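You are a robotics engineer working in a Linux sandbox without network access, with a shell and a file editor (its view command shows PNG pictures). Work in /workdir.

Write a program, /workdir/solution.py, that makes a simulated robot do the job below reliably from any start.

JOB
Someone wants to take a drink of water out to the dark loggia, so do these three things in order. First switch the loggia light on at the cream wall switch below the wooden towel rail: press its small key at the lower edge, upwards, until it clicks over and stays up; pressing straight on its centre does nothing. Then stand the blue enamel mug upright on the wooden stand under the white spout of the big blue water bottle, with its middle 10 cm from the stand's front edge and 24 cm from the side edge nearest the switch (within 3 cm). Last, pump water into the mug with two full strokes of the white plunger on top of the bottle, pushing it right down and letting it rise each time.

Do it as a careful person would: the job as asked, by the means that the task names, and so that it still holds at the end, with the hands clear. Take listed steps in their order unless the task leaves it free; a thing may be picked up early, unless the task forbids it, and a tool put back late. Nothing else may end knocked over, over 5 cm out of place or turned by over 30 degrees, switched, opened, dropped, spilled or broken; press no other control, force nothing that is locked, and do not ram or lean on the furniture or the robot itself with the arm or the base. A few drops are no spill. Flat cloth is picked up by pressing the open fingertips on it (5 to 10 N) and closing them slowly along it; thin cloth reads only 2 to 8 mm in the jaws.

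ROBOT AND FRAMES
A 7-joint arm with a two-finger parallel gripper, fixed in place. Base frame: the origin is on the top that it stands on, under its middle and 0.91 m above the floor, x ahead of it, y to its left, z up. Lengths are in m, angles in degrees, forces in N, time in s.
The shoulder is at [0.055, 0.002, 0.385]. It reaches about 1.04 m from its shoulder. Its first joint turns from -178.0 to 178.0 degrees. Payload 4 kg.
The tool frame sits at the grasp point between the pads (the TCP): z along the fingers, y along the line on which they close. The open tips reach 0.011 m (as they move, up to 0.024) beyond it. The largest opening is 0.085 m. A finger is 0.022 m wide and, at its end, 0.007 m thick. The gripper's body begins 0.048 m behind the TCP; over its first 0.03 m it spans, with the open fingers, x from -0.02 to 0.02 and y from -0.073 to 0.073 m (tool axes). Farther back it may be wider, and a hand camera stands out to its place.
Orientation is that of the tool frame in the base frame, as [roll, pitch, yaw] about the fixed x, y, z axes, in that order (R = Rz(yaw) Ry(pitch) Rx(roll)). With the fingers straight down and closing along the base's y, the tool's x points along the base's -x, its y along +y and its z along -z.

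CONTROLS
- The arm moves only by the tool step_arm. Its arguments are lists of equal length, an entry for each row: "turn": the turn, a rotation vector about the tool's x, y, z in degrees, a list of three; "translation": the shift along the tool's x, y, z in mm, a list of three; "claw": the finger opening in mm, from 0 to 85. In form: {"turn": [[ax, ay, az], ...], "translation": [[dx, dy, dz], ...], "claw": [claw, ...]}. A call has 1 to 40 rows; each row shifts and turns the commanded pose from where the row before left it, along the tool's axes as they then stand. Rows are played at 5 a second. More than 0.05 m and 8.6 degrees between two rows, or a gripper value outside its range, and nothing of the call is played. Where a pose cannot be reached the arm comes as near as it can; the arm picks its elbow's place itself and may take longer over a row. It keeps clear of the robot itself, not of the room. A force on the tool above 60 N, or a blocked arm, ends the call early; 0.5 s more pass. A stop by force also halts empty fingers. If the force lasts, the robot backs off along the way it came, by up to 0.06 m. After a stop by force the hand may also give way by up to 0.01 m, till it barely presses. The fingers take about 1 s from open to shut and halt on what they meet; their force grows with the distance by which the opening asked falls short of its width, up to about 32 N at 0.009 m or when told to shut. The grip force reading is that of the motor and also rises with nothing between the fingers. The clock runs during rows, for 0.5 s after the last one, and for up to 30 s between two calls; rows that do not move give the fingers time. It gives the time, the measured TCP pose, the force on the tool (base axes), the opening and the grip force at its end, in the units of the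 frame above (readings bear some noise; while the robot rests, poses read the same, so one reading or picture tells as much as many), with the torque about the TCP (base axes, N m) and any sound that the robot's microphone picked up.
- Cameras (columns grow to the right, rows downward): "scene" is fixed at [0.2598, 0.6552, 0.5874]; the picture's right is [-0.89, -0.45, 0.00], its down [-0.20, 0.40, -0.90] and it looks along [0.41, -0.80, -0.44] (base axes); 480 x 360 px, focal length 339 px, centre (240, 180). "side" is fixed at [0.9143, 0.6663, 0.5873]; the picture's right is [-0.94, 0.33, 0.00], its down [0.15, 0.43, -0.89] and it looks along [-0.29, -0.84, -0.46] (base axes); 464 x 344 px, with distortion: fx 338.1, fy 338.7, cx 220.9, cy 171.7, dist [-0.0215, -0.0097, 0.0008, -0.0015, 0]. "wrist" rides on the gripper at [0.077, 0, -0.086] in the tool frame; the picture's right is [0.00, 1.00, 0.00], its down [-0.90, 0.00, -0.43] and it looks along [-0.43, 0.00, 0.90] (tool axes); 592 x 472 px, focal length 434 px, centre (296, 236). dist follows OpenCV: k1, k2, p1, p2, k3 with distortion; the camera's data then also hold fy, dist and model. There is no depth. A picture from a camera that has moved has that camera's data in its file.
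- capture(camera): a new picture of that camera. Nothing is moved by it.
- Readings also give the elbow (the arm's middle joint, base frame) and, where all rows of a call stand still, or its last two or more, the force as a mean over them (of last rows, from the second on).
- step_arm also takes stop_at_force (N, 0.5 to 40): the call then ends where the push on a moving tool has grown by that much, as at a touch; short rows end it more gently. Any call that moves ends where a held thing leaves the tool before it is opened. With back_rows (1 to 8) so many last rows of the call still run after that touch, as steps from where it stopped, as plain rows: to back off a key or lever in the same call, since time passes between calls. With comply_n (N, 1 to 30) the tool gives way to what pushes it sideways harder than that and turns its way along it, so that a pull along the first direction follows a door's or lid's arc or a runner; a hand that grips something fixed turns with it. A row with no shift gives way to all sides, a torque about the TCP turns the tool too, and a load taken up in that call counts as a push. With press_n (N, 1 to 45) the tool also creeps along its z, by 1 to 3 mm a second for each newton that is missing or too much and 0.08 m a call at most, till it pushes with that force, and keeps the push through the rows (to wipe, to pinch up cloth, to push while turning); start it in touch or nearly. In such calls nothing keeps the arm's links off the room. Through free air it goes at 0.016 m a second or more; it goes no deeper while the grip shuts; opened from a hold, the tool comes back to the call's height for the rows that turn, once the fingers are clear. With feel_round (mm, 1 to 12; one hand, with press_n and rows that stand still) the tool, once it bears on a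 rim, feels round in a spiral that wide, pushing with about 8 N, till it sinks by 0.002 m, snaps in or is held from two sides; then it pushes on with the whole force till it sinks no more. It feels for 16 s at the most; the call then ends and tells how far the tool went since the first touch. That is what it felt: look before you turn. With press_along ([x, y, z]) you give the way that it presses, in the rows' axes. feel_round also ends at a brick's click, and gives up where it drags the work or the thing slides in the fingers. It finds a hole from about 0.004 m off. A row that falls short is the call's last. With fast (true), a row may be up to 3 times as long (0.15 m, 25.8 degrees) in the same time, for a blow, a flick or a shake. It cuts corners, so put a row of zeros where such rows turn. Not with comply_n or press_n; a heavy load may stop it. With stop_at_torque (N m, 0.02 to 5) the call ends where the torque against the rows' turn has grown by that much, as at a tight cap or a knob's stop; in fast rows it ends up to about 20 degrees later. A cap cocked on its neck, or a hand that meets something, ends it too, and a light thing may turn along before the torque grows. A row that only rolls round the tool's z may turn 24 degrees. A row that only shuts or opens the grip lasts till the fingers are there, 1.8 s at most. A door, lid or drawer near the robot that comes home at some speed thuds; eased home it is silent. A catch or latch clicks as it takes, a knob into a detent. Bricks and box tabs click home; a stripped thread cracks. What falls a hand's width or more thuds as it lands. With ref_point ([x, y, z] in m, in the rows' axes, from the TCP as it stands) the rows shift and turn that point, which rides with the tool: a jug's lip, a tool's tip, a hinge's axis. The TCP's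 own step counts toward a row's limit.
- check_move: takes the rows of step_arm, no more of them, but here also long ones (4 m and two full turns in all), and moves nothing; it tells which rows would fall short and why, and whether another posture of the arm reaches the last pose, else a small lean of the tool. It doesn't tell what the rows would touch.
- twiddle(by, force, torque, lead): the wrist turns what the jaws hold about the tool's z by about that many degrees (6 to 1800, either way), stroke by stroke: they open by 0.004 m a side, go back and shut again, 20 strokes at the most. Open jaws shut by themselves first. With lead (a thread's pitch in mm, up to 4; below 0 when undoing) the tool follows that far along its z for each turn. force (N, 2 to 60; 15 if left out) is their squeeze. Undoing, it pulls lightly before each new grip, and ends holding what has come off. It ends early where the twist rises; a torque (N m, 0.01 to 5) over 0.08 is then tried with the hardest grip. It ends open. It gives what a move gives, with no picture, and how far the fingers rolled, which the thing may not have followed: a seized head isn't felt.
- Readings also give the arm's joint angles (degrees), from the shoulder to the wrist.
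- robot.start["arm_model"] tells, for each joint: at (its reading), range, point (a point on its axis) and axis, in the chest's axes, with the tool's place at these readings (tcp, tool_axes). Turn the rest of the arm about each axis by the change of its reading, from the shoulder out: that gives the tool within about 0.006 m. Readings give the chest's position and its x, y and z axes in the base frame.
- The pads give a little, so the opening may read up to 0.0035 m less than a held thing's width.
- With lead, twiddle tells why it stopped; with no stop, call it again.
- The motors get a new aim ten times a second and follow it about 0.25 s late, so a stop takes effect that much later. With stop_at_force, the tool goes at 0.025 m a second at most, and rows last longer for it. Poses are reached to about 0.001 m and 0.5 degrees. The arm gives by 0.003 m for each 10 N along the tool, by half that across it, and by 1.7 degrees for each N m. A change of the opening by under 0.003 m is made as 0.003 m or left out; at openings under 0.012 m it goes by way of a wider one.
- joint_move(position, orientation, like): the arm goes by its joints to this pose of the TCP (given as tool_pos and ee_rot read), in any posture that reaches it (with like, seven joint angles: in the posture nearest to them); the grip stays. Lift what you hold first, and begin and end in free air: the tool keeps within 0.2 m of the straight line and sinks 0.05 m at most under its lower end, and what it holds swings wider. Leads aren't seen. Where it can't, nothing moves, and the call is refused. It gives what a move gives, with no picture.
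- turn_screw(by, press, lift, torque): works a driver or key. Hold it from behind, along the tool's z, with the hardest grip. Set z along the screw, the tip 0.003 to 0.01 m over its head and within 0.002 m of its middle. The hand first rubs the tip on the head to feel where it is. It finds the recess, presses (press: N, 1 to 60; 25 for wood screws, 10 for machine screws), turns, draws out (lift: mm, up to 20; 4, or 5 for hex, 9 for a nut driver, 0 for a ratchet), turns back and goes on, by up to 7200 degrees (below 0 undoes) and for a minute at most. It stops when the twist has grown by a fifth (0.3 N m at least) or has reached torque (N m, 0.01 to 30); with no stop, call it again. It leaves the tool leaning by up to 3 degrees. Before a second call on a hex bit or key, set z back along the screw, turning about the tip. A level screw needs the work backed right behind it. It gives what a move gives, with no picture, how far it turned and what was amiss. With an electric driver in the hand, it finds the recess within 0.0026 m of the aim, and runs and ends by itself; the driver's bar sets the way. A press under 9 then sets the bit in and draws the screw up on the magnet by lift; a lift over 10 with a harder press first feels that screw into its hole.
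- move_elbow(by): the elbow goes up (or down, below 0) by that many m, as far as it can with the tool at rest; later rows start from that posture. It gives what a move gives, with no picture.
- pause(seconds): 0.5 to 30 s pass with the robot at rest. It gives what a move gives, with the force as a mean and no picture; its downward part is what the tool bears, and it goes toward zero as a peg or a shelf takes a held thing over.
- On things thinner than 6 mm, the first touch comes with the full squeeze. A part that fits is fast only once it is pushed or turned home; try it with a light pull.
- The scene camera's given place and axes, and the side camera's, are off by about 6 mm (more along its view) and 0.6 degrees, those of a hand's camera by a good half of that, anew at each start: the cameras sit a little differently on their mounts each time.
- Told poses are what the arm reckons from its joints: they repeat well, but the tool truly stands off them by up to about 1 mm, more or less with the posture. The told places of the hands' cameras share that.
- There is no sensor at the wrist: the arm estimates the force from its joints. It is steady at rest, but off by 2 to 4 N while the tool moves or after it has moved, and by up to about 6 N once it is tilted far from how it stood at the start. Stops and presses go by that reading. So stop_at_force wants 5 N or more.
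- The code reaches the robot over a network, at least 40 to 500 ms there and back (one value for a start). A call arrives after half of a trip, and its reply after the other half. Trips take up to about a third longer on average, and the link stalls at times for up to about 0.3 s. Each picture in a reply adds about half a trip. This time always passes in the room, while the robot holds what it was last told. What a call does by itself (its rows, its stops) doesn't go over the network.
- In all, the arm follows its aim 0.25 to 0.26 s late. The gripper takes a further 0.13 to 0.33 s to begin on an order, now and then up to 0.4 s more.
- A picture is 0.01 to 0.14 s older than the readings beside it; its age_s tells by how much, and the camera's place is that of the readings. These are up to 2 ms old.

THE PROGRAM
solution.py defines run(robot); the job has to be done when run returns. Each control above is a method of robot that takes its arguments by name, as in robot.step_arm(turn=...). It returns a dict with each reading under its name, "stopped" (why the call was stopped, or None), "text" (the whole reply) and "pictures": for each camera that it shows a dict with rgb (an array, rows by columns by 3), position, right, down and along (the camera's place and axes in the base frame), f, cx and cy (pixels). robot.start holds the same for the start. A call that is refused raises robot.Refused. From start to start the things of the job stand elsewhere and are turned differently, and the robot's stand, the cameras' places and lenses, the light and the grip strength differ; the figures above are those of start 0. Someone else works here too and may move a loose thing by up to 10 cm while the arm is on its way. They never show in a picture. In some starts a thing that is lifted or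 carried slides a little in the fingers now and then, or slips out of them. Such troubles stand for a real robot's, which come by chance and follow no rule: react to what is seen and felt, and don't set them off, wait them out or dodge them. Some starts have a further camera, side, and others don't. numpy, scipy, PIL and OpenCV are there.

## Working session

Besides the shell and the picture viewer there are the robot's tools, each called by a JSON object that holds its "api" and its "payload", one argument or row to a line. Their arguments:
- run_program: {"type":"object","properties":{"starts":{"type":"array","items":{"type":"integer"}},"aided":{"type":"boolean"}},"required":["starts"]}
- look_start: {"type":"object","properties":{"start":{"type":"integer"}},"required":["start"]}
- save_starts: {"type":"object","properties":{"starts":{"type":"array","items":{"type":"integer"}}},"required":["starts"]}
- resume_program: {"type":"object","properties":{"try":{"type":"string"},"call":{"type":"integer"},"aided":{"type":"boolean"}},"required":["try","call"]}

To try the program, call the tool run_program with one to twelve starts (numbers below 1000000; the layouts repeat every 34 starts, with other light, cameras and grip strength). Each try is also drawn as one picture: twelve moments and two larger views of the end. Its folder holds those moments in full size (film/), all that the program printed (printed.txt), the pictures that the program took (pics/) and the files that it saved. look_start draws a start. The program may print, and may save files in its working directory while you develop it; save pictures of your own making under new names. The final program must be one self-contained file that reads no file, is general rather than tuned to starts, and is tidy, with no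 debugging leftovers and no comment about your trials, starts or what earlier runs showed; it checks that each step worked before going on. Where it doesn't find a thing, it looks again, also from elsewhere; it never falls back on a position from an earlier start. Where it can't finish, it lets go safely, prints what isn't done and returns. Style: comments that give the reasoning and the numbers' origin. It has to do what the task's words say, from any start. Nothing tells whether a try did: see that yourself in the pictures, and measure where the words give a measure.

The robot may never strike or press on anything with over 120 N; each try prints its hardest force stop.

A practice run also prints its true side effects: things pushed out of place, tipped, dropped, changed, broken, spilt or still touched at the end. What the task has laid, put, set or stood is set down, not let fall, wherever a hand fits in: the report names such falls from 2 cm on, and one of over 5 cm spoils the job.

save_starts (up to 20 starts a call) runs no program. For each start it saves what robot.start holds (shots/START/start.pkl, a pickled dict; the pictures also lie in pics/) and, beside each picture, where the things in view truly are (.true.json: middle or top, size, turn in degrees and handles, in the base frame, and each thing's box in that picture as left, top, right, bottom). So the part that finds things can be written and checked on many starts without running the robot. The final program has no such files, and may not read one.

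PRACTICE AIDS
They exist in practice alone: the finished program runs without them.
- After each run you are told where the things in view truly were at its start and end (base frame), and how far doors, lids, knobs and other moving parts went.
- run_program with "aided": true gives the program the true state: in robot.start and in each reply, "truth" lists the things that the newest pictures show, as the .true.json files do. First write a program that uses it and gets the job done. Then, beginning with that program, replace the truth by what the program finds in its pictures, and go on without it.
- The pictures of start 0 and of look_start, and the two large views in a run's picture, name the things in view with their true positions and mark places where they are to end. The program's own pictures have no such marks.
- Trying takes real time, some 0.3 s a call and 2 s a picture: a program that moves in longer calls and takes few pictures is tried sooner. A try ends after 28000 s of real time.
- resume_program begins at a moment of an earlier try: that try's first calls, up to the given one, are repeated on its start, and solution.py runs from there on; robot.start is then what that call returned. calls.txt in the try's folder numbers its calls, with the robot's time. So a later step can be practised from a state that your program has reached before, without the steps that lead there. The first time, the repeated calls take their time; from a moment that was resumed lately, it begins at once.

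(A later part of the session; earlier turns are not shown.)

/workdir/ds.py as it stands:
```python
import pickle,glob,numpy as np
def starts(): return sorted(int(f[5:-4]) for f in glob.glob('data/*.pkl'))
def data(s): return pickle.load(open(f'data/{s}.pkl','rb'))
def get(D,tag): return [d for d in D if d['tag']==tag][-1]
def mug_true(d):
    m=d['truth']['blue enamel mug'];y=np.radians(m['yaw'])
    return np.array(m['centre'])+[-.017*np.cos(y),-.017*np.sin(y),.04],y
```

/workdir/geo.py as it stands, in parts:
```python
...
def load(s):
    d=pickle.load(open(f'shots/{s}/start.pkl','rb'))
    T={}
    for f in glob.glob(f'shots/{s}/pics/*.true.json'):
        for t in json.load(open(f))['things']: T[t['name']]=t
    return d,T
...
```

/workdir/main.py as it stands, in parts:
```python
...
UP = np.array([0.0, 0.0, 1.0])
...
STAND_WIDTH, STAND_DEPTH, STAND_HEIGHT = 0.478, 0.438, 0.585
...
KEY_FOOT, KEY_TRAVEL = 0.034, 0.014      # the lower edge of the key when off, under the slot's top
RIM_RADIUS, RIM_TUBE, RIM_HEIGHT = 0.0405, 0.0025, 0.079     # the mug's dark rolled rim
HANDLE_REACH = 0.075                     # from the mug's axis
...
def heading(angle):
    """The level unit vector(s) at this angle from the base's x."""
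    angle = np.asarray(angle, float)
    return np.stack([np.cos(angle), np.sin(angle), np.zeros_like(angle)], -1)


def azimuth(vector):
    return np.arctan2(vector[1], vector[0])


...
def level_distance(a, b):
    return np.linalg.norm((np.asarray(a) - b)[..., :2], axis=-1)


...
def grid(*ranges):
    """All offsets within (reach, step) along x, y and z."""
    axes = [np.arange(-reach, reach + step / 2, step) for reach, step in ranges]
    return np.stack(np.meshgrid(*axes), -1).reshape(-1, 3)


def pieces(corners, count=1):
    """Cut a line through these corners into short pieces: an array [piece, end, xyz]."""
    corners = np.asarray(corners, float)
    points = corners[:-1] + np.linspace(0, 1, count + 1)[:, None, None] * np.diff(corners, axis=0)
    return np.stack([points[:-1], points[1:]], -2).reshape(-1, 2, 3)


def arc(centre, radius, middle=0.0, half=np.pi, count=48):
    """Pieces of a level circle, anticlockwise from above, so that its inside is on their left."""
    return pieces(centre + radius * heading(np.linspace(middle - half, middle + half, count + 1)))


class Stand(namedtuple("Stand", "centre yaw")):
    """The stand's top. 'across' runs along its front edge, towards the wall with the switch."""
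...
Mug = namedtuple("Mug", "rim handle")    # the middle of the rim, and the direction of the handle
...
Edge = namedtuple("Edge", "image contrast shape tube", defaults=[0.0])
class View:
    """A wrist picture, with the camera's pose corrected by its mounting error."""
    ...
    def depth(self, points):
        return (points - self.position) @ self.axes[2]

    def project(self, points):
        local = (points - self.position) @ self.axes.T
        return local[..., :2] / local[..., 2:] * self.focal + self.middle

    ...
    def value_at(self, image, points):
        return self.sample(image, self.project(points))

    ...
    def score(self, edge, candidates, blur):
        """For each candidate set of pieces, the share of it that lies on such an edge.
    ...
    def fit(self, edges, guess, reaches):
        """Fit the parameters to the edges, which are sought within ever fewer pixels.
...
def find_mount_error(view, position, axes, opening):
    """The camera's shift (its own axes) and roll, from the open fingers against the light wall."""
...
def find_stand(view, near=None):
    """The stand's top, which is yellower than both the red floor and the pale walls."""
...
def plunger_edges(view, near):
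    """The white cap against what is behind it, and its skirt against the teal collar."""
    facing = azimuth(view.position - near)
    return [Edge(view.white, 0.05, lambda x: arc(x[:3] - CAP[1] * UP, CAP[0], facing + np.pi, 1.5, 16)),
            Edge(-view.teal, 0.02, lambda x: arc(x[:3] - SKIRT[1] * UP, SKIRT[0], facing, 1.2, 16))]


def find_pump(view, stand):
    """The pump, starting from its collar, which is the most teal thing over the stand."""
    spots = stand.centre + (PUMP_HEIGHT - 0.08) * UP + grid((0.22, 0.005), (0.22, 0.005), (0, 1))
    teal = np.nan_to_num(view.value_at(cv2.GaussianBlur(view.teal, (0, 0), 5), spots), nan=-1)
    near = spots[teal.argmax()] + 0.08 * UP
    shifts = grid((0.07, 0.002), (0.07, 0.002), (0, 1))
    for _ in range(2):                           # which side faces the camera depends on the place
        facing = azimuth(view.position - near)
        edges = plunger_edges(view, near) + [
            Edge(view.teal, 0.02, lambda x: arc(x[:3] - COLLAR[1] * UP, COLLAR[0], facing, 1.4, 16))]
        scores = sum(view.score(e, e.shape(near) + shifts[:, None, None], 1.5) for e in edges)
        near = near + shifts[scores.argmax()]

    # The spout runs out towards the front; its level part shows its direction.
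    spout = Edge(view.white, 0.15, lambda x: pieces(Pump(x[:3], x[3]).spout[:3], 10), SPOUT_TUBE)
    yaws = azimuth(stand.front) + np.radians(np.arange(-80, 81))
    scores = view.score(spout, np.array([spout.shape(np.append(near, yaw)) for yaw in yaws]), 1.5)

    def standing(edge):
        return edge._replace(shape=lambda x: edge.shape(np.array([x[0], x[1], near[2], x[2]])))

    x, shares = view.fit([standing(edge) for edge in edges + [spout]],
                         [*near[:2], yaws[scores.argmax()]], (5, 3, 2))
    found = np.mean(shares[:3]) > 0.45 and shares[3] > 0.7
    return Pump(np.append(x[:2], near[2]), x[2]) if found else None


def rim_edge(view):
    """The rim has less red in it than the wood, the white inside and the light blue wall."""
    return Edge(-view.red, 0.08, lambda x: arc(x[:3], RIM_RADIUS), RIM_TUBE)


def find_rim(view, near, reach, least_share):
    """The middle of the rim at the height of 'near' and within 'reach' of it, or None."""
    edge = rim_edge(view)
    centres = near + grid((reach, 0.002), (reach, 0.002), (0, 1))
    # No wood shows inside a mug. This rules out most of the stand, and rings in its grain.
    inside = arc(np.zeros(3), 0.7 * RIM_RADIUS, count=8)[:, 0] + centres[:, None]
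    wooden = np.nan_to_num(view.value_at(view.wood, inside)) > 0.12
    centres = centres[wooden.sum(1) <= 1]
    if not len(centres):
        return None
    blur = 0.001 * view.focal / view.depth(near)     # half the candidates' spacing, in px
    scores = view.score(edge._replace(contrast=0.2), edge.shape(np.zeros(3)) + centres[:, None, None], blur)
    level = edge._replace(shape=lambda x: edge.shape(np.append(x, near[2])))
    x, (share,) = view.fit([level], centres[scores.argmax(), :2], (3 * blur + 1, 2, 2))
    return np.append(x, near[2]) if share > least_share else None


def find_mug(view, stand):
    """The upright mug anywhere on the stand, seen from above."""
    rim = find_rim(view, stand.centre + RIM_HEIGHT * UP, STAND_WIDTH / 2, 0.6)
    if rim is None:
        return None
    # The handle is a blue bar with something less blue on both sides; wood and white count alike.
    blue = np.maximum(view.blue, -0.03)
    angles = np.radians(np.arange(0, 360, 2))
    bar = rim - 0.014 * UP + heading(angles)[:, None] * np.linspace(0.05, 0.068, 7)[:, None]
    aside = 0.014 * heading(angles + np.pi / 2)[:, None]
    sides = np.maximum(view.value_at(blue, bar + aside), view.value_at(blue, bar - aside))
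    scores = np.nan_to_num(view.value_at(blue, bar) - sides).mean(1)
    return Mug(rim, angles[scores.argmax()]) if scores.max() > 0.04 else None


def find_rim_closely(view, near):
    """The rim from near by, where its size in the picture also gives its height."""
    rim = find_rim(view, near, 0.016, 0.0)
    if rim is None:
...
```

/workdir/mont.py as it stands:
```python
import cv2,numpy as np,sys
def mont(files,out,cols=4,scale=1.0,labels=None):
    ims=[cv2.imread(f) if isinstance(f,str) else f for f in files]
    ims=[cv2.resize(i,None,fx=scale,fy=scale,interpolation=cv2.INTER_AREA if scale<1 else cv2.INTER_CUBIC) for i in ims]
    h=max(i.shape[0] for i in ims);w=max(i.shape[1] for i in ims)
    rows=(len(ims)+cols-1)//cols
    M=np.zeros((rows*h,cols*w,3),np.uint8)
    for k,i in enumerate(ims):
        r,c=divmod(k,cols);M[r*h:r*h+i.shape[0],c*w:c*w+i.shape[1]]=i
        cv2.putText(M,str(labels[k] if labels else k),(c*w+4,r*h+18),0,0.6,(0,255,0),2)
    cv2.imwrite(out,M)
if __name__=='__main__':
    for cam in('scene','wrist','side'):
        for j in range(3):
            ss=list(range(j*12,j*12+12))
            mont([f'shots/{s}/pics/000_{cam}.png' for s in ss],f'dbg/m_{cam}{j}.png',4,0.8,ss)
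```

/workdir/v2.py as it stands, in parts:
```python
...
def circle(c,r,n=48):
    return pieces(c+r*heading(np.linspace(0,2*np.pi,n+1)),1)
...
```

View /workdir/dbg/a.png

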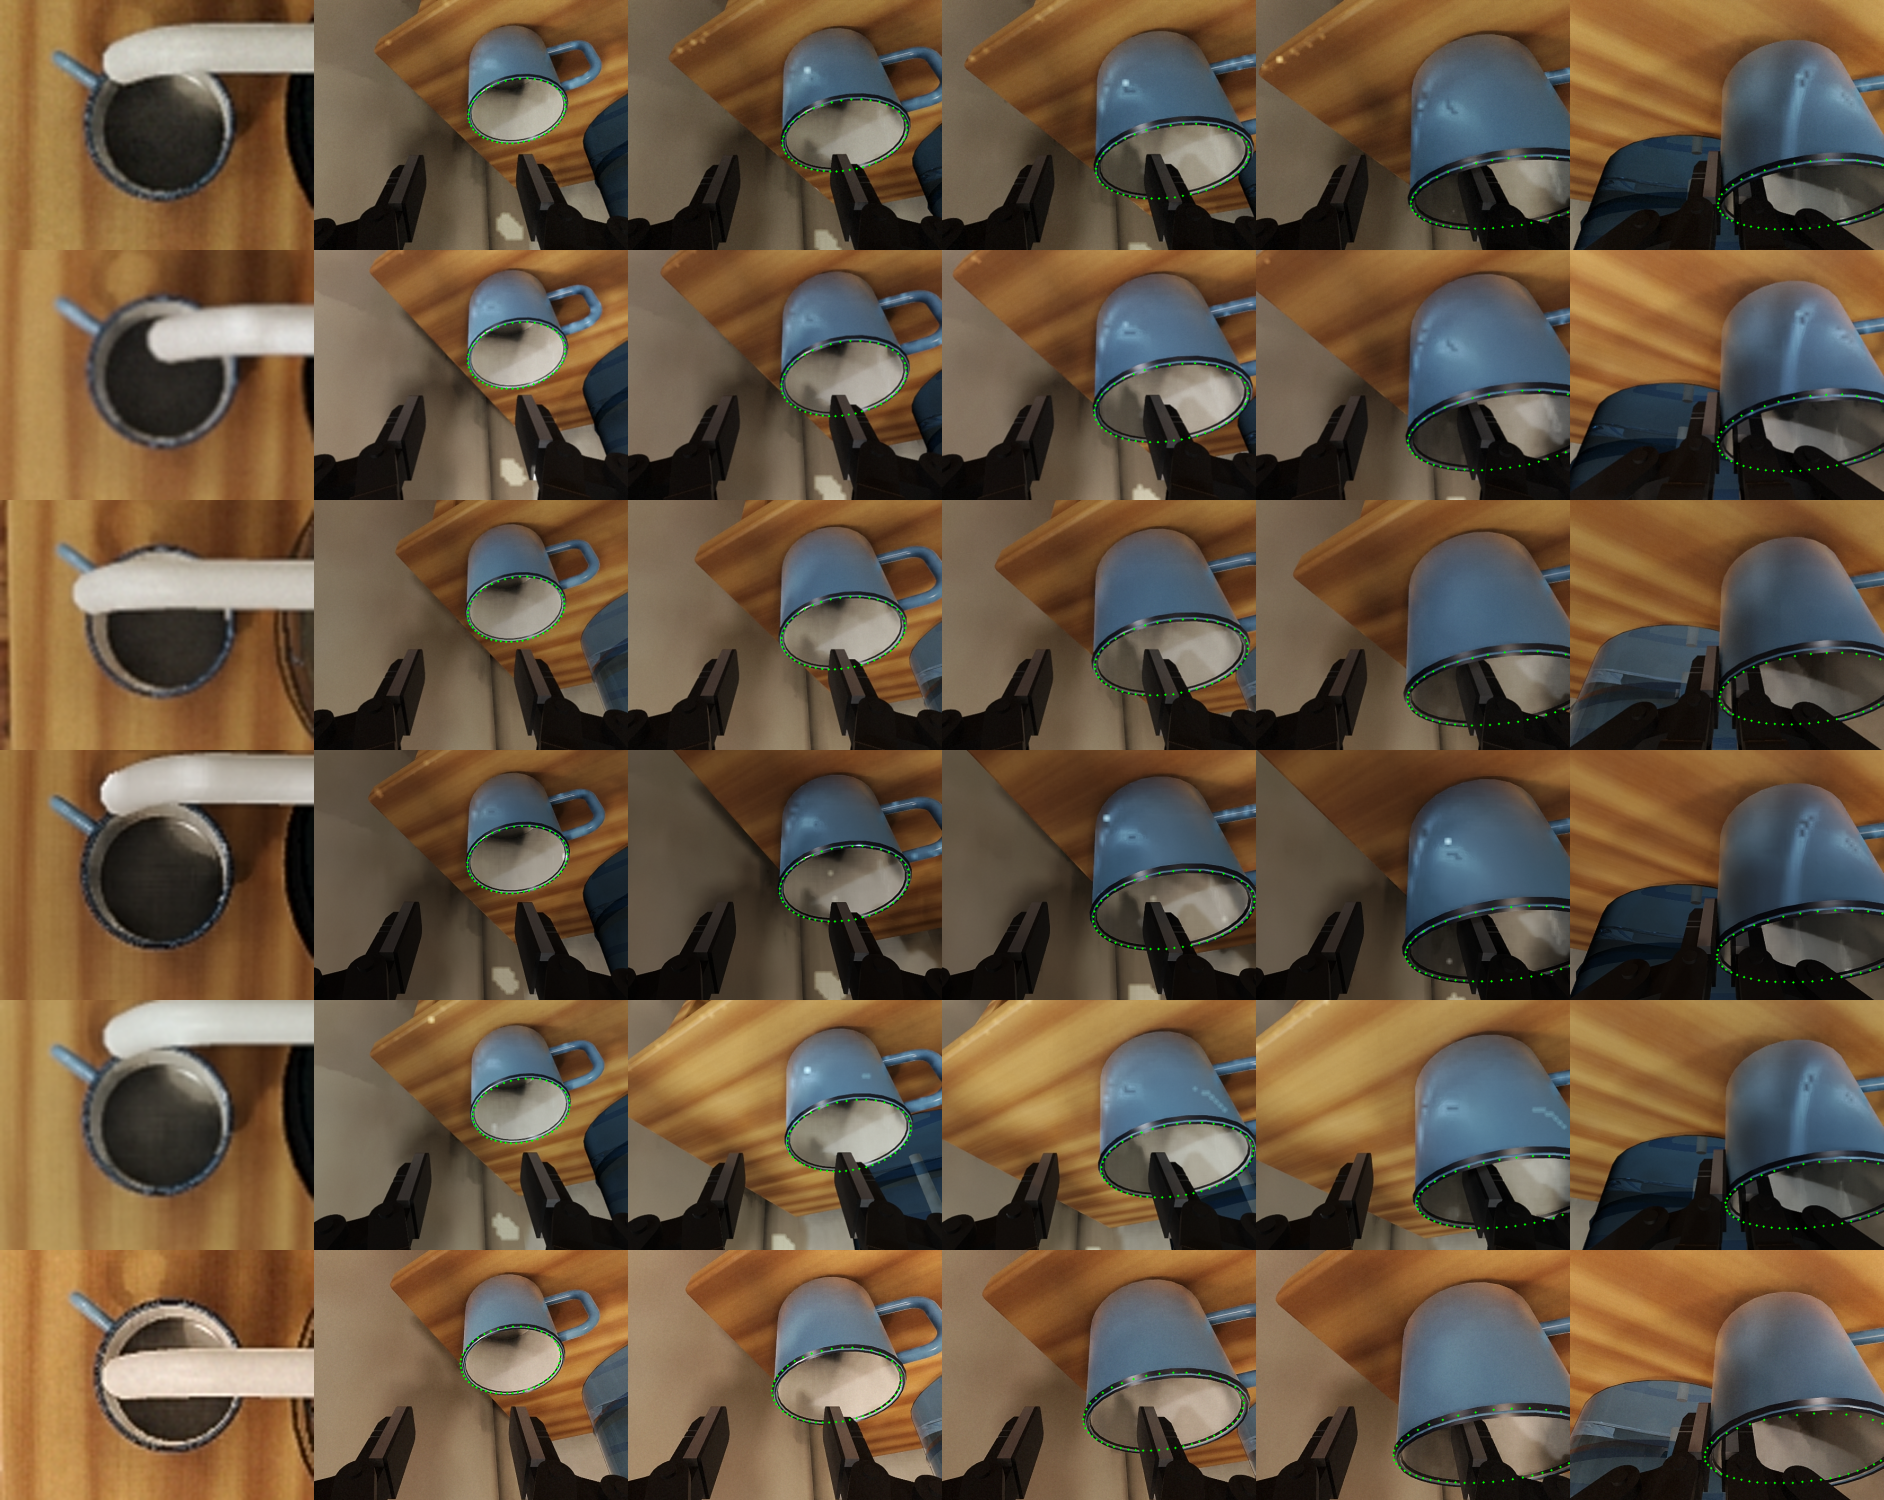

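```bash
cd /workdir && cat > t7.py <<'E'
import main as M, numpy as np, cv2
from main import *
from ds import *
from mont import mont
from scipy.spatial.transform import Rotation as R
np.set_printoptions(precision=1,suppress=True,linewidth=250)
E=dict(zip(starts(),np.load('dbg/E.npy')))
ims=[];A=[]
for s in starts():
    D=data(s);print(s,end=' ')
    for tag in('pre0.1','pre0.055','placed'):
        d=get(D,tag);v=M.View(d['pic'],E[s][[0,1,2,5]]*[1,1,1,0]);v.axes=R.from_rotvec(E[s][3:]).as_matrix()@v.axes;mt,y=mug_true(d)
        f=azimuth(v.position-mt);h=np.arccos(.04/level_distance(v.position,mt))
        def sides(x):
            return np.concatenate([pieces([mt+x[0]*heading(f+k*h)-UP*z for z in (.012,.06)[::-k]],8) for k in(1,-1)])
        ed=[Edge(v.blue,.03,sides),Edge(v.blue,.03,lambda x:arc(mt-UP*x[1],x[2],f,1.2,16))]
        x,q=v.fit(ed,[.04,.078,.038],(10,6,3,2));print(x*1000,np.array(q)*100,end=' ');A.append(x)
        I=d['pic']['rgb'][...,::-1].copy()
        for e in ed:
            for p in v.project(e.shape(x).mean(1)): cv2.circle(I,(int(p[0]+.5),int(p[1]+.5)),1,(0,255,0),-1)
        if s in(0,8,21,30):ims.append(I[:340,200:])
    print()
print(np.median(A,0)*1000)
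mont(ims,'dbg/a.png',6,.8,['']*40)
E
python t7.py 2>&1 | grep -v Warn
```

```text
0 [40.8 75.  40. ] [ 87.5 100. ] [40.5 74.3 40. ] [100. 100.] [41.1 75.8 38.8] [50.  81.2] 
2 [40.1 78.  39. ] [50. 75.] [39.8 78.4 38.8] [37.5 68.8] [39.9 80.8 39. ] [50.  62.5] 
5 [40.7 77.7 40. ] [43.8 87.5] [41.8 77.7 40.1] [50.  81.2] [41.8 78.1 39.8] [50.  81.2] 
8 [41.5 75.5 40.8] [ 75. 100.] [41.4 75.6 41. ] [62.5 75. ] [41.4 72.5 41.7] [43.8 75. ] 
10 [41.  76.7 40.8] [ 56.2 100. ] [40.5 75.2 41.7] [56.2 68.8] [39.4 73.4 42.2] [62.5 62.5] 
13 [41.4 75.7 40.5] [ 87.5 100. ] [41.2 76.  40.5] [ 93.8 100. ] [40.8 76.  40.2] [ 93.8 100. ] 
16 [40.4 76.1 41.8] [56.2 68.8] [40.3 75.4 42. ] [68.8 68.8] [39.5 74.2 42.6] [56.2 50. ] 
21 [41.  76.8 40.1] [ 56.2 100. ] [41.2 76.3 40.5] [ 68.8 100. ] [40.8 75.1 40.3] [ 93.8 100. ] 
25 [41.  77.3 40.3] [ 68.8 100. ] [41.5 76.9 40.2] [ 50. 100.] [40.9 76.  40.6] [ 87.5 100. ] 
27 [41.3 76.4 40.6] [ 93.8 100. ] [41.5 76.9 40.2] [ 50. 100.] [41.  76.3 40.5] [ 87.5 100. ] 
30 [40.9 75.6 40.3] [ 81.2 100. ] [40.9 76.3 40.2] [ 93.8 100. ] [41.2 74.5 41. ] [37.5 81.2] 
33 [41.9 77.2 39.4] [50.  87.5] [39.7 78.3 38.8] [50. 75.] [41.2 76.8 40.9] [ 81.2 100. ] 
[41.  76.2 40.3]
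```

View /workdir/dbg/a.png

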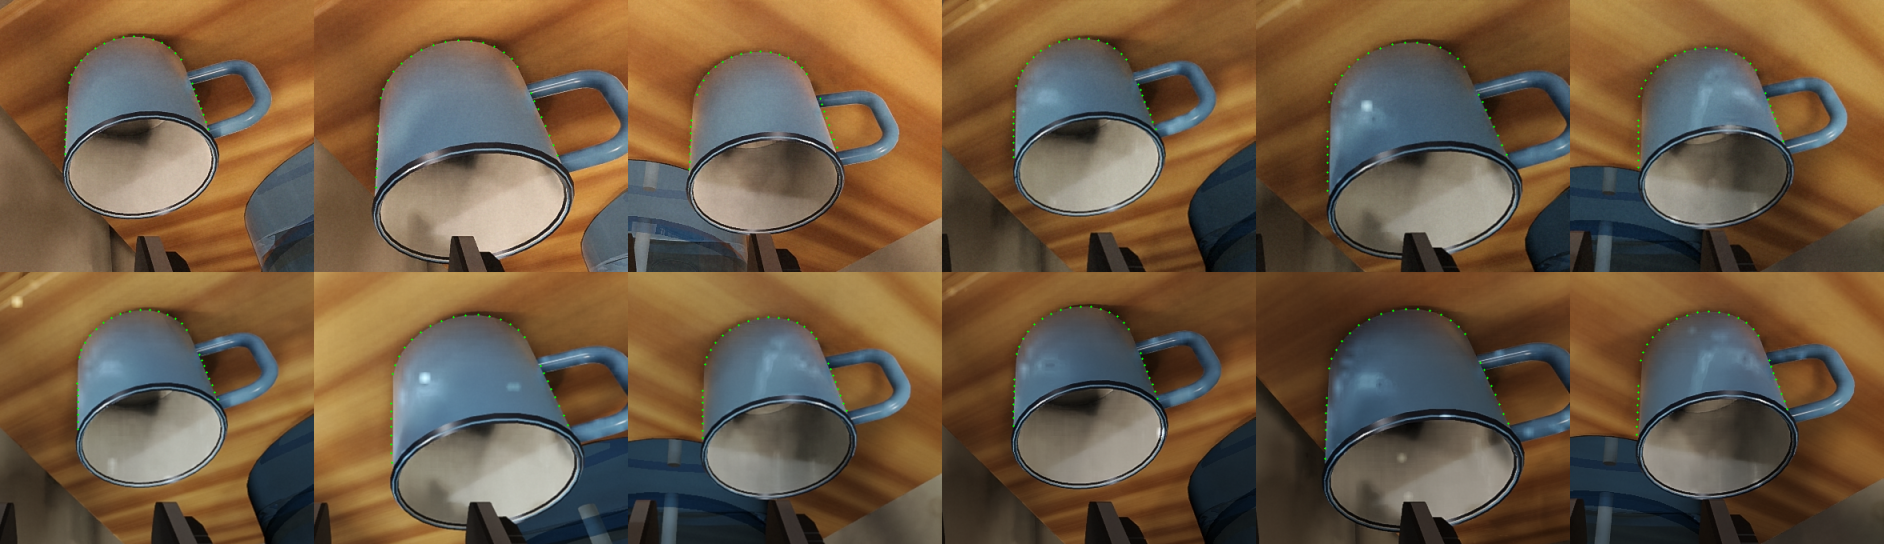

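```bash
cd /workdir && cat > t7.py <<'E'
import main as M, numpy as np, cv2, sys, time
from main import *
from ds import *
from mont import mont
from scipy.spatial.transform import Rotation as R
np.set_printoptions(precision=1,suppress=True,linewidth=250)
E=dict(zip(starts(),np.load('dbg/E.npy')))
V={}
for s in starts():
    D=data(s);d=get(D,'nearopen');e=M.find_mount_error(M.View(d['pic'],np.zeros(4)),d['pos'],d['rot'],d['width'])
    for tag in('pre0.1','pre0.055','pre0.025','placed'):
        d=get(D,tag);V[s,tag]=(M.View(d['pic'],e),mug_true(d)[0]-[0,0,.001])
for rad,tube in((.0405,.0025),(.0405,.002),(.0405,.003),(.040,.0025),(.041,.0025)):
  M.RIM_RADIUS=rad;M.RIM_TUBE=tube;print(rad,tube)
  for tag in('pre0.1','pre0.055','pre0.025','placed'):
    A=[];t=time.time()
    for s in starts():
        v,mt=V[s,tag];near=mt+[.005,-.006,.004]
        edge=M.rim_edge(v)
        c=near+grid((.016,.0015),(.016,.0015),(.009,.003))
        blur=.00075*v.focal/v.depth(near)
        sc=v.score(edge._replace(contrast=.3),edge.shape(np.zeros(3))+c[:,None,None],blur)
        x,(q,)=v.fit([edge],c[sc.argmax()],(6,4,3,2));A.append([*(x-mt)*1000,q*100])
    A=np.array(A);print('  ',tag,'mean',A.mean(0),'sd',A.std(0),'max',abs(A).max(0)[:3],A[:,3].min(),round((time.time()-t)/12,2))
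E
python t7.py 2>&1 | grep -v Warn
```

```text
0.0405 0.0025
   pre0.1 mean [ 0.1 -0.1 -0.6 96.7] sd [1.5 1.1 0.9 6.1] max [4.2 3.  2.3] 77.08333333333334 0.08
   pre0.055 mean [ 0.9  3.4  1.5 66.7] sd [1.4 1.8 1.2 5.8] max [3.2 5.1 2.9] 60.416666666666664 0.09
   pre0.025 mean [ 0.9  2.7  0.6 66. ] sd [1.1 1.7 1.  7.7] max [2.8 5.1 2.1] 52.083333333333336 0.09
   placed mean [-1.3  0.8  0.8 83. ] sd [1.8 1.3 1.6 9.7] max [4.3 2.5 3.2] 68.75 0.08
0.0405 0.002
   pre0.1 mean [ 0.1  0.  -1.4 96.2] sd [1.2 0.5 0.7 1.4] max [2.5 1.1 2.8] 93.75 0.08
   pre0.055 mean [ 0.1  0.2 -1.2 83. ] sd [1.1 0.4 0.6 2.9] max [2.1 0.9 2.1] 77.08333333333334 0.08
   pre0.025 mean [ 0.4  0.4 -0.9 75.2] sd [0.9 0.4 0.6 2.8] max [2.1 1.2 1.8] 70.83333333333334 0.08
   placed mean [-0.1  0.3 -1.2 92. ] sd [1.  1.  0.8 8.7] max [2.  2.6 2.5] 64.58333333333334 0.08
0.0405 0.003
   pre0.1 mean [-0.  -0.4 -0.1 88.9] sd [1.2 0.5 0.8 3.4] max [2.5 1.2 1.6] 83.33333333333334 0.09
   pre0.055 mean [ 0.4  1.7  1.2 72.4] sd [1.5 3.2 1.7 4.2] max [3.5 7.7 4.7] 66.66666666666666 0.09
   pre0.025 mean [ 0.3  1.4  0.7 69.3] sd [1.2 3.5 1.8 6. ] max [2.8 7.6 3.6] 58.333333333333336 0.09
   placed mean [-0.2  0.1  0.5 82.6] sd [1.3 1.2 1.6 8.6] max [3.3 2.6 4.1] 60.416666666666664 0.09
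0.04 0.0025
   pre0.1 mean [ 1.   2.7  1.8 89.6] sd [ 1.7  1.9  1.6 10.8] max [4.2 6.1 4.4] 70.83333333333334 0.09
   pre0.055 mean [ 1.2  4.8  2.5 68.2] sd [1.4 2.1 1.3 5.3] max [3.4 6.8 3.9] 60.416666666666664 0.09
   pre0.025 mean [ 1.1  3.8  1.3 63.7] sd [ 1.4  2.1  1.1 10.4] max [3.4 6.3 2.9] 47.91666666666667 0.09
   placed mean [-1.9  1.7  1.7 85.4] sd [ 1.5  1.6  1.7 12.2] max [5.2 4.  4.7] 54.166666666666664 0.09
0.041 0.0025
   pre0.1 mean [-0.1 -1.4 -1.9 92.7] sd [ 1.6  1.6  1.3 11. ] max [3.2 2.9 4. ] 70.83333333333334 0.08
   pre0.055 mean [ 0.3  1.1 -0.1 69.6] sd [1.5 2.  1.2 7.6] max [2.8 3.2 2.3] 60.416666666666664 0.09
   pre0.025 mean [ 0.5  1.2 -0.2 64.2] sd [1.1 1.7 0.9 7.6] max [2.5 3.4 1.6] 52.083333333333336 0.09
   placed mean [-0.2 -0.4 -0.7 83.5] sd [ 1.5  2.8  1.9 11. ] max [3.7 7.9 3.3] 64.58333333333334 0.09
```

```bash
cd /workdir && python - <<'E'
s=open('main.py').read()
s=s.replace("RIM_RADIUS, RIM_TUBE, RIM_HEIGHT = 0.0405, 0.0025, 0.079 ","RIM_RADIUS, RIM_TUBE, RIM_HEIGHT = 0.0405, 0.002, 0.078  ")
a=s.index('def rim_edge')
s=s[:a]+'''def rim_edge(view):
    """The rim has less red in it than the wood, the white inside and the light blue wall."""
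    return Edge(-view.red, 0.08, lambda x: arc(x, RIM_RADIUS), RIM_TUBE)


def likeliest_rim(view, centres):
    """Of these middles, spaced 2 mm, the one with the clearest rim round it."""
    blur = 0.001 * view.focal / view.depth(centres.mean(0))      # half the spacing, in px
    rims = arc(np.zeros(3), RIM_RADIUS) + centres[:, None, None]
    return centres[view.score(rim_edge(view)._replace(contrast=0.25), rims, blur).argmax()]


def find_mug(view, stand):
    """The upright mug anywhere on the stand, seen from above."""
    reach = (STAND_WIDTH / 2, 0.002)
    centres = stand.centre + RIM_HEIGHT * UP + grid(reach, reach, (0, 1))
    # No wood shows inside a mug. This rules out most of the stand, and rings in its grain.
    inside = arc(np.zeros(3), 0.7 * RIM_RADIUS, count=8)[:, 0] + centres[:, None]
    centres = centres[(np.nan_to_num(view.value_at(view.wood, inside)) > 0.12).sum(1) <= 1]
    if not len(centres):
        return None
    near, edge = likeliest_rim(view, centres), rim_edge(view)
    level = edge._replace(shape=lambda x: edge.shape(np.append(x, near[2])))
    x, (share,) = view.fit([level], near[:2], (3, 2, 2))
    if share < 0.45:                             # the spout hides up to a third
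        return None
    rim = np.append(x, near[2])

    # The handle is a blue bar with something less blue on both sides; wood and white count alike.
    blue = np.maximum(view.blue, -0.03)
    angles = np.radians(np.arange(0, 360, 2))
    bar = rim - 0.014 * UP + heading(angles)[:, None] * np.linspace(0.05, 0.068, 7)[:, None]
    aside = 0.014 * heading(angles + np.pi / 2)[:, None]
    sides = np.maximum(view.value_at(blue, bar + aside), view.value_at(blue, bar - aside))
    scores = np.nan_to_num(view.value_at(blue, bar) - sides).mean(1)
    return Mug(rim, angles[scores.argmax()]) if scores.max() > 0.04 else None


def find_rim_closely(view, near):
    """The rim's middle from near by, where its size in the picture also gives its height."""
    centres = near + grid((0.016, 0.002), (0.016, 0.002), (0.01, 0.002))    # twice a survey's error
    rim, (share,) = view.fit([rim_edge(view)], likeliest_rim(view, centres), (6, 4, 3, 2))
    return rim if share > 0.4 else None          # the fingers and the picture's border hide a part
'''
s=s.replace("shares[3] > 0.7","shares[3] > 0.55")
open('main.py','w').write(s)
E
cat > t7.py <<'E'
import main as M, numpy as np, cv2, sys, time
from main import *
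from ds import *
np.set_printoptions(precision=1,suppress=True,linewidth=250)
log=[]
_f=M.View.fit
def fit(self,*a):
    r=_f(self,*a);log.append(r);return r
M.View.fit=fit
V={}
tags=('pre0.1','pre0.055','pre0.025','pre0','lift','carry','placed')
for s in starts():
    D=data(s);d=get(D,'nearopen');e=M.find_mount_error(M.View(d['pic'],np.zeros(4)),d['pos'],d['rot'],d['width'])
    for tag in tags+('survey','check','over'):
        d=get(D,tag);V[s,tag]=(M.View(d['pic'],e),mug_true(d)[0]-[0,0,.002],d)
for tag in tags:
    A=[];F=[];t=time.time()
    for s in starts():
        v,mt,d=V[s,tag];find_rim_closely(v,mt+[.005,-.006,.004]);x,(q,)=log[-1];A.append([*(x-mt)*1000,q*100])
        for o in([.05,0,0],[0,.05,0],[-.05,0,0],[0,-.05,0],[.035,.035,0],[-.03,.03,0]):
            find_rim_closely(v,mt+o);F.append(log[-1][1][0])
    A=np.array(A);print('  ',tag,'mean',A.mean(0),'sd',A.std(0),'max',abs(A).max(0)[:3],A[:,3].min(),'false',np.sort(F)[-4:]*100)
    if tag=='carry':print(A.T,[V[s,tag][2]['truth']['blue enamel mug']['tilt'] for s in starts()])
for tag in('over','survey','check'):
    A=[];F=[]
    for s in starts():
        v,mt,d=V[s,tag];g=np.array(d['truth']['water pump cup spot']['top']);st=find_stand(v,Stand(g-[0,.115,0],0))
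        m=find_mug(v,st);A.append([*((m.rim-mt)-(st.goal-g-[-.001,.004,0]))*1000,log[-1][1][0]*100])
        c=v.project(mt).astype(int);p=dict(d['pic']);I=p['rgb'].copy();mask=np.zeros(I.shape[:2],np.uint8);cv2.circle(mask,tuple(c.tolist()),34,1,-1);p['rgb']=cv2.inpaint(I,mask,3,cv2.INPAINT_TELEA)
        w=View(p,np.zeros(4));w.position,w.axes=v.position,v.axes;r=find_mug(w,st);F.append((round(log[-1][1][0]*100),r is not None))
    A=np.array(A);print('  ',tag,'mean',A.mean(0),'max',abs(A).max(0)[:3],A[:,3].min(),'false',F)
E
python t7.py 2>&1 | grep -v Warn
```

```text
   pre0.1 mean [ 0.1  0.  -0.4 96.2] sd [1.2 0.5 0.6 1.4] max [2.5 1.1 1.8] 93.75 false [20.8 22.9 22.9 22.9]
   pre0.055 mean [ 0.1  0.2 -0.2 83.3] sd [1.1 0.4 0.6 3.2] max [2.2 0.8 1.1] 77.08333333333334 false [25.  25.  25.  27.1]
   pre0.025 mean [ 0.4  0.4  0.1 75.3] sd [0.9 0.4 0.6 2.7] max [2.1 1.2 1.1] 70.83333333333334 false [22.9 22.9 25.  29.2]
   pre0 mean [ 0.5  0.5  0.5 52.8] sd [0.7 0.5 0.5 3.5] max [1.7 1.7 1.5] 47.91666666666667 false [31.2 31.2 31.2 31.2]
   lift mean [ 1.   0.6  0.3 40.5] sd [1.1 1.2 0.7 5.1] max [2.5 4.  1.6] 29.166666666666668 false [20.8 20.8 20.8 22.9]
   carry mean [ 1.5  1.   0.1 42.4] sd [6.2 1.3 1.7 8.1] max [21.8  3.6  5.1] 20.833333333333336 false [27.1 27.1 31.2 33.3]
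[[21.8 -1.3  0.1  0.7  1.1  0.9  0.7  0.3 -2.9 -1.6 -0.6 -0.7]
 [ 3.6 -0.4 -0.7  0.9  1.  -0.3  1.6  1.6  3.1  1.   0.7 -0.4]
 [-5.1 -0.4  0.7  0.7  1.1  0.9 -0.1  1.1  0.9  1.6  0.4 -0.8]
 [20.8 52.1 41.7 45.8 50.  45.8 45.8 43.8 37.5 35.4 39.6 50. ]] [4, 0, 0, 0, 0, 0, 0, 0, 2, 0, 0, 0]
   placed mean [-0.9  0.7  0.5 87. ] sd [ 1.8  1.3  1.7 15.1] max [4.5 3.  4.1] 60.416666666666664 false [33.3 33.3 77.1 93.8]
   over mean [ 0.5 -0.1 -0.  96.2] max [2.2 0.8 0. ] 87.5 false [(38, False), (25, False), (31, False), (40, False), (42, False), (40, False), (44, False), (42, False), (42, False), (50, False), (29, False), (42, False)]
   survey mean [ 0.5  0.2 -0.  90.6] max [1.2 0.9 0. ] 85.41666666666666 false [(40, False), (35, False), (38, False), (38, False), (31, False), (33, False), (38, False), (33, False), (38, False), (42, False), (35, False), (38, False)]
   check mean [ 1.   0.5 -0.  82.1] max [2.2 1.2 0. ] 60.416666666666664 false [(40, False), (40, False), (35, False), (38, False), (38, False), (33, False), (44, False), (33, False), (42, False), (42, False), (35, False), (38, False)]
```

```bash
cd /workdir && sed -i 's/if share < 0.45:                             # the spout/if share < 0.5:                              # the spout/' main.py && cat > t7.py <<'E'
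import main as M, numpy as np, cv2, sys, time
from main import *
from ds import *
from mont import mont
np.set_printoptions(precision=1,suppress=True,linewidth=250)
log=[]
_f=M.View.fit
def fit(self,*a):
    r=_f(self,*a);log.append(r);return r
M.View.fit=fit
ims=[]
for s in starts():
    D=data(s);d=get(D,'nearopen');e=M.find_mount_error(M.View(d['pic'],np.zeros(4)),d['pos'],d['rot'],d['width'])
    d=get(D,'check');v=View(d['pic'],e);g=np.array(d['truth']['water pump cup spot']['top']);st=find_stand(v,Stand(g-[0,.115,0],0));p=find_pump(v,st);m=find_mug(v,st)
    pl=np.array(d['truth']['water pump plunger']['handles'][0])
    d=get(D,'hover');v=View(d['pic'],e)
    find_rim_closely(v,m.rim);x,(q,)=log[-1];print(s,(x-m.rim)*1000,round(q*100),end=' ')
    m2=find_mug(v,st);print(m2 and (m2.rim-m.rim)*1000,round(log[-1][1][0]*100),end=' ')
    ed=plunger_edges(v,p.top)
    x,q=v.fit(ed[:1],p.top,(12,6,3,2));print((x-pl)*1000,q,end=' ')
    x2,q=v.fit(ed[:1],p.top+[0,0,.03],(12,6,3,2));print((x2-pl)*1000,q)
    I=d['pic']['rgb'][...,::-1].copy()
    for e in ed:
        for pp in v.project(e.shape(x).mean(1)): cv2.circle(I,(int(pp[0]+.5),int(pp[1]+.5)),2,(0,255,0),-1)
    ims.append(I)
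mont(ims,'dbg/a.png',4,.7,starts())
E
python t7.py 2>&1 | grep -v Warn
```

```text
0 [-0.6  1.8 -2.7] 92 [-0.3  0.8  0. ] 94 [-1.   0.5 -2.2] [np.float64(0.8125)] [-16.5  -1.3  14.2] [np.float64(0.125)]
2 [-0.9  0.6 -0.6] 88 [-0.8  0.4  0. ] 88 [-1.8  0.2 -3.5] [np.float64(0.75)] [14.5 -2.4 40.7] [np.float64(0.25)]
5 [ 1.   0.3 -0.7] 90 [1.1 0.  0. ] 90 [-1.8  0.1 -2. ] [np.float64(0.8125)] [-28.9 -10.9   1.6] [np.float64(0.25)]
8 [ 1.1  0.4 -1.8] 92 [ 1.4 -0.2  0. ] 92 [-0.1  0.2 -2.2] [np.float64(0.8125)] [-4.1 -4.8 21.2] [np.float64(0.125)]
10 [-0.7  1.6 -2.8] 98 [-0.2  0.6  0. ] 98 [-0.2 -0.2 -0.8] [np.float64(0.9375)] [ 0.2 -5.6 30.4] [np.float64(0.1875)]
13 [ 0.4  0.5 -2.7] 100 [ 0.7 -0.5  0. ] 100 [-0.4  0.4 -2.2] [np.float64(0.75)] [-2.5 -4.4 23.9] [np.float64(0.0625)]
16 [-1.1  0.2 -1.1] 92 [-0.9 -0.2  0. ] 92 [ 1.  -0.7 -1.7] [np.float64(0.8125)] [15.7  2.1 43.6] [np.float64(0.1875)]
21 [-0.2  0.7 -1.4] 96 [0.1 0.1 0. ] 98 [ 0.1  0.7 -1.2] [np.float64(0.875)] [14.6 -0.8 44. ] [np.float64(0.125)]
25 [-0.6  0.1  0.1] 96 [-0.6  0.2  0. ] 96 [-1.6 -0.  -4.1] [np.float64(0.875)] [-20.9  -6.4   3. ] [np.float64(0.0625)]
27 [0.6 0.8 0.3] 88 [0.6 0.9 0. ] 88 [-0.2  0.4 -1.7] [np.float64(0.8125)] [-65.5  -3.7 -52.1] [np.float64(0.25)]
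30 [-0.6  0.3 -0.5] 92 [-0.5  0.2  0. ] 94 [-0.9  0.3 -2.3] [np.float64(0.75)] [33.9  7.7 68.5] [np.float64(0.0625)]
33 [ 1.  -0.5  3.8] 88 [0.3 0.9 0. ] 88 [-2.6  1.8 -3.7] [np.float64(0.625)] [ 1.3 -1.8 25.6] [np.float64(0.25)]
```

View /workdir/dbg/a.png

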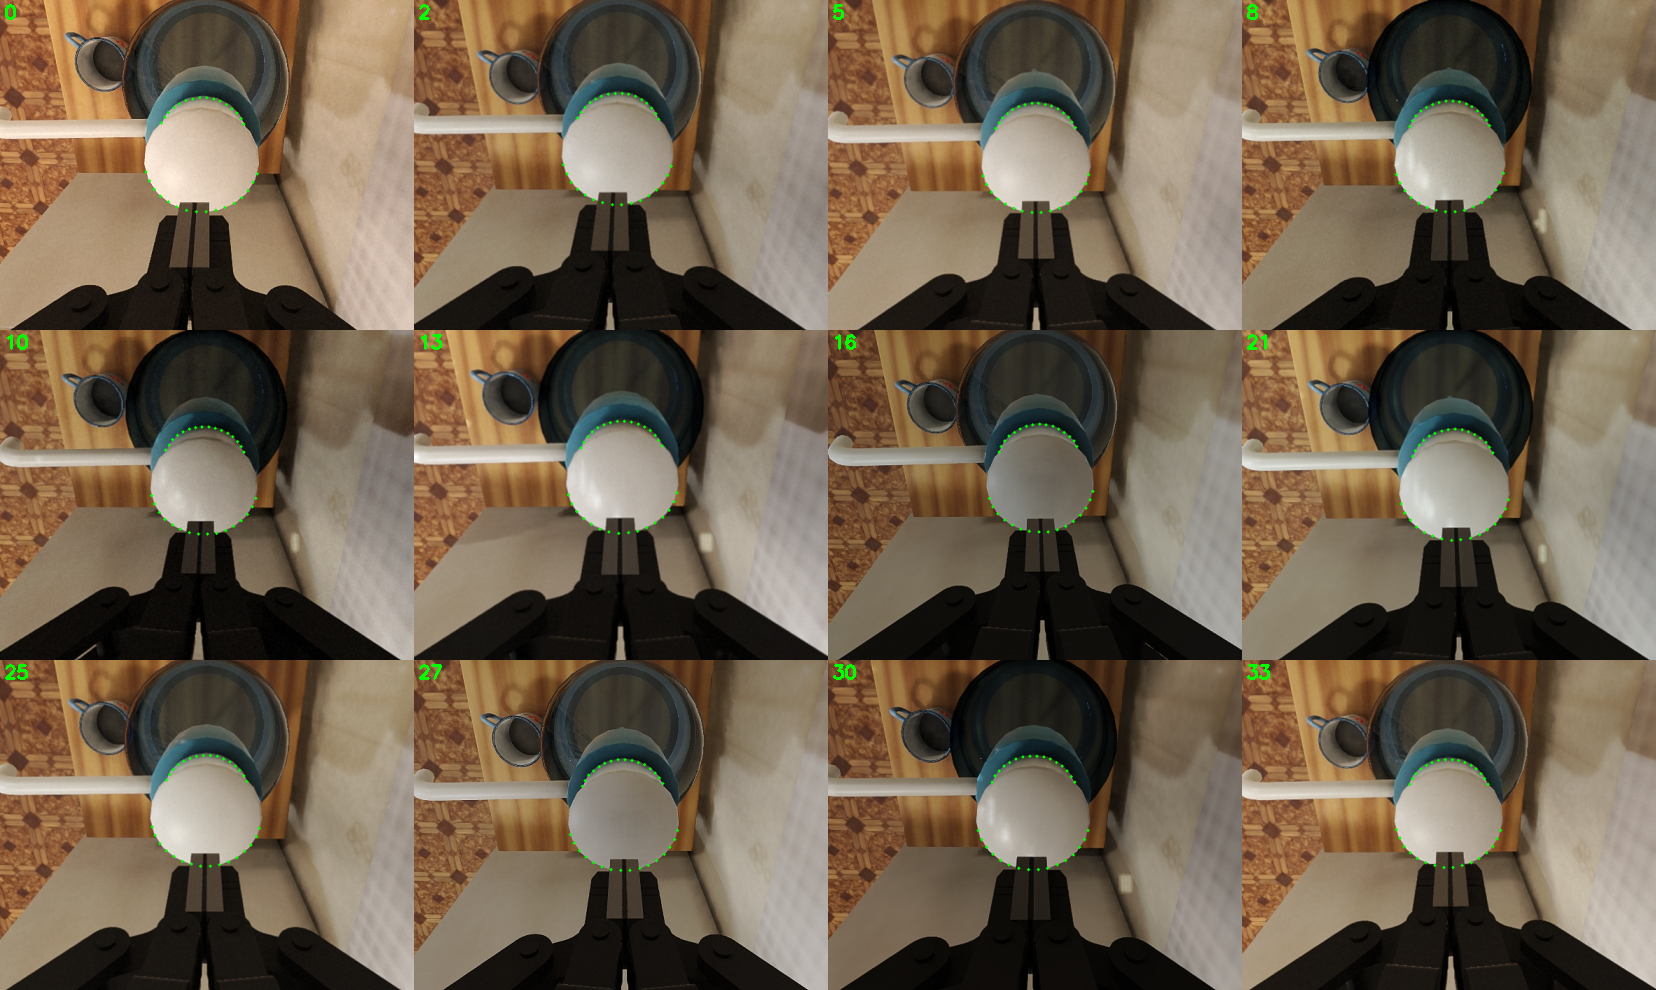

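```bash
cd /workdir && sed -n '/^def run/,$p' aided1.py | tail -32; ls runs | tail -5; f=$(ls -d runs/* | tail -1); ls $f | head; python - <<'E'
import pickle
s=pickle.load(open('shots/0/start.pkl','rb'));print([k for k in s]);print(s['arm_model'])
import numpy as np
print(np.array([pickle.load(open(f'shots/{i}/start.pkl','rb'))['tool_pos'] for i in range(34)]).T.round(2))
E
```

```text
    az=45
    L=lean(az);side=np.array([np.cos(np.radians(az+90)),np.sin(np.radians(az+90)),0])
    g=mug+side*.039+[0,0,-.004]
    A.go(g-L[:,2]*.12+[0,0.05,.3],L)
    A.go(g-L[:,2]*.09,L,hold=1);c()
    A.go(g-L[:,2]*.05,L,claw=40,hold=3)
    A.go(g,L,step=.015,hold=1)
    A.go(g,L,claw=0,hold=1,tag='shut')
    A.go(g+[0,0,.015],step=.005,hold=1,tag='lift')
    az=120
    L=lean(az);side=np.array([np.cos(np.radians(az+90)),np.sin(np.radians(az+90)),0])
    tgt=np.array([pl[0]+off[0],pl[1]+.177+off[1],goal[2]])
    g=tgt+[0,0,.08]+side*.039+[0,0,-.004]
    r=A.go(g+[0,0,.015],L,step=.015,hold=1,tag='carry');c();print('carry',r['gripper_width'],r['stopped'])
    A.go(g+[0,0,-.006],step=.002,stop_at_force=6,tag='down')
    A.go(A.p,claw=40,hold=2,tag='open')
    A.go(g-L[:,2]*.09,L);A.go(A.p,claw=85);c()
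    A.go(g-L[:,2]*.12+[0,0.05,.3],L,claw=85)
    A.go(sv,S,hold=1);c()
    D=frame([0,0,-1],[1,0,0])
    A.go(pl+[0,0,.07],D,claw=0,hold=2);c()
    A.go(pl+[0,0,.03],D)
    r=A.go(A.p+[0,0,-.038],step=.008);z=r['tool_pos'][2]
    for i in range(16):
        r=A.go(A.p+[0,0,-.004],tag='pump')
        print(r['tool_pos'][2],r['contact_force'][2],r.get('heard'),end='; ')
        if abs(r['contact_force'][2])>45 or z-r['tool_pos'][2]<.0008:break
        z=r['tool_pos'][2]
    A.go(pl+[0,0,.07],D,step=.01,hold=2)
    A.go(sv,S,hold=1,claw=85);c()
    print('\noff',off,'target',tgt)
    import json;json.dump(poses,open('poses.json','w'))
008_start27
008_start30
008_start33
008_start5
008_start8
calls.txt
data.pkl
film
film.png
pics
printed.txt
solution.py
['stopped', 'text', 'time_s', 'tool_pos', 'ee_rot', 'contact_force', 'ft_torque', 'gripper_width', 'gripper_force', 'joint angles', 'elbow', 'chest position', 'chest axes', 'pictures', 'arm_model']
{'at': [-115.18, -32.39, -71.41, 97.37, -30.59, 93.43, -135.1], 'range': [[-175.0, 175.0], [-126.0, 126.0], [-175.0, 175.0], [2.0, 145.0], [-175.0, 175.0], [-117.0, 117.0], [-175.0, 175.0]], 'point': [[0.06, 0.0, -0.1283], [0.0551, 0.0023, 0.0], [0.0973, 0.107, 0.1777], [0.1493, 0.2127, 0.3521], [0.3008, 0.0698, 0.3616], [0.3759, -0.0046, 0.368], [0.3762, -0.0046, 0.2006]], 'axis': [[0.0, 0.0, 1.0], [0.905, -0.4255, 0.0], [-0.2279, -0.4848, -0.8444], [0.629, 0.5887, -0.5077], [-0.7079, 0.7037, -0.061], [0.705, 0.7092, 0.0002], [-0.001, 0.0007, 1.0]], 'slides': [False, False, False, False, False, False, False], 'tcp': [0.3764, -0.0047, 0.0585], 'tool_axes': [[-1.0, -0.0011, -0.001], [-0.0011, 1.0, -0.0007], [0.001, -0.0007, -1.0]]}
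[[ 0.38  0.37  0.33  0.42  0.32  0.44  0.38  0.36  0.44  0.36  0.43  0.28
   0.44  0.45  0.43  0.3   0.45  0.49  0.38  0.36  0.38  0.42  0.4   0.37
   0.49  0.37  0.4   0.38  0.51  0.33  0.26  0.37  0.42  0.45]
 [-0.   -0.08 -0.32 -0.19 -0.3   0.32 -0.28  0.1  -0.15 -0.12  0.21 -0.32
   0.1   0.25  0.14 -0.33 -0.09 -0.04 -0.2   0.11 -0.    0.09 -0.22  0.04
   0.16 -0.28  0.23  0.26 -0.07 -0.18 -0.33  0.08 -0.24  0.09]
 [ 0.44  0.52  0.43  0.48  0.48  0.44  0.44  0.47  0.49  0.52  0.46  0.47
   0.45  0.48  0.46  0.45  0.45  0.46  0.51  0.5   0.45  0.43  0.43  0.49
   0.44  0.47  0.45  0.46  0.43  0.5   0.46  0.5   0.44  0.46]]
```

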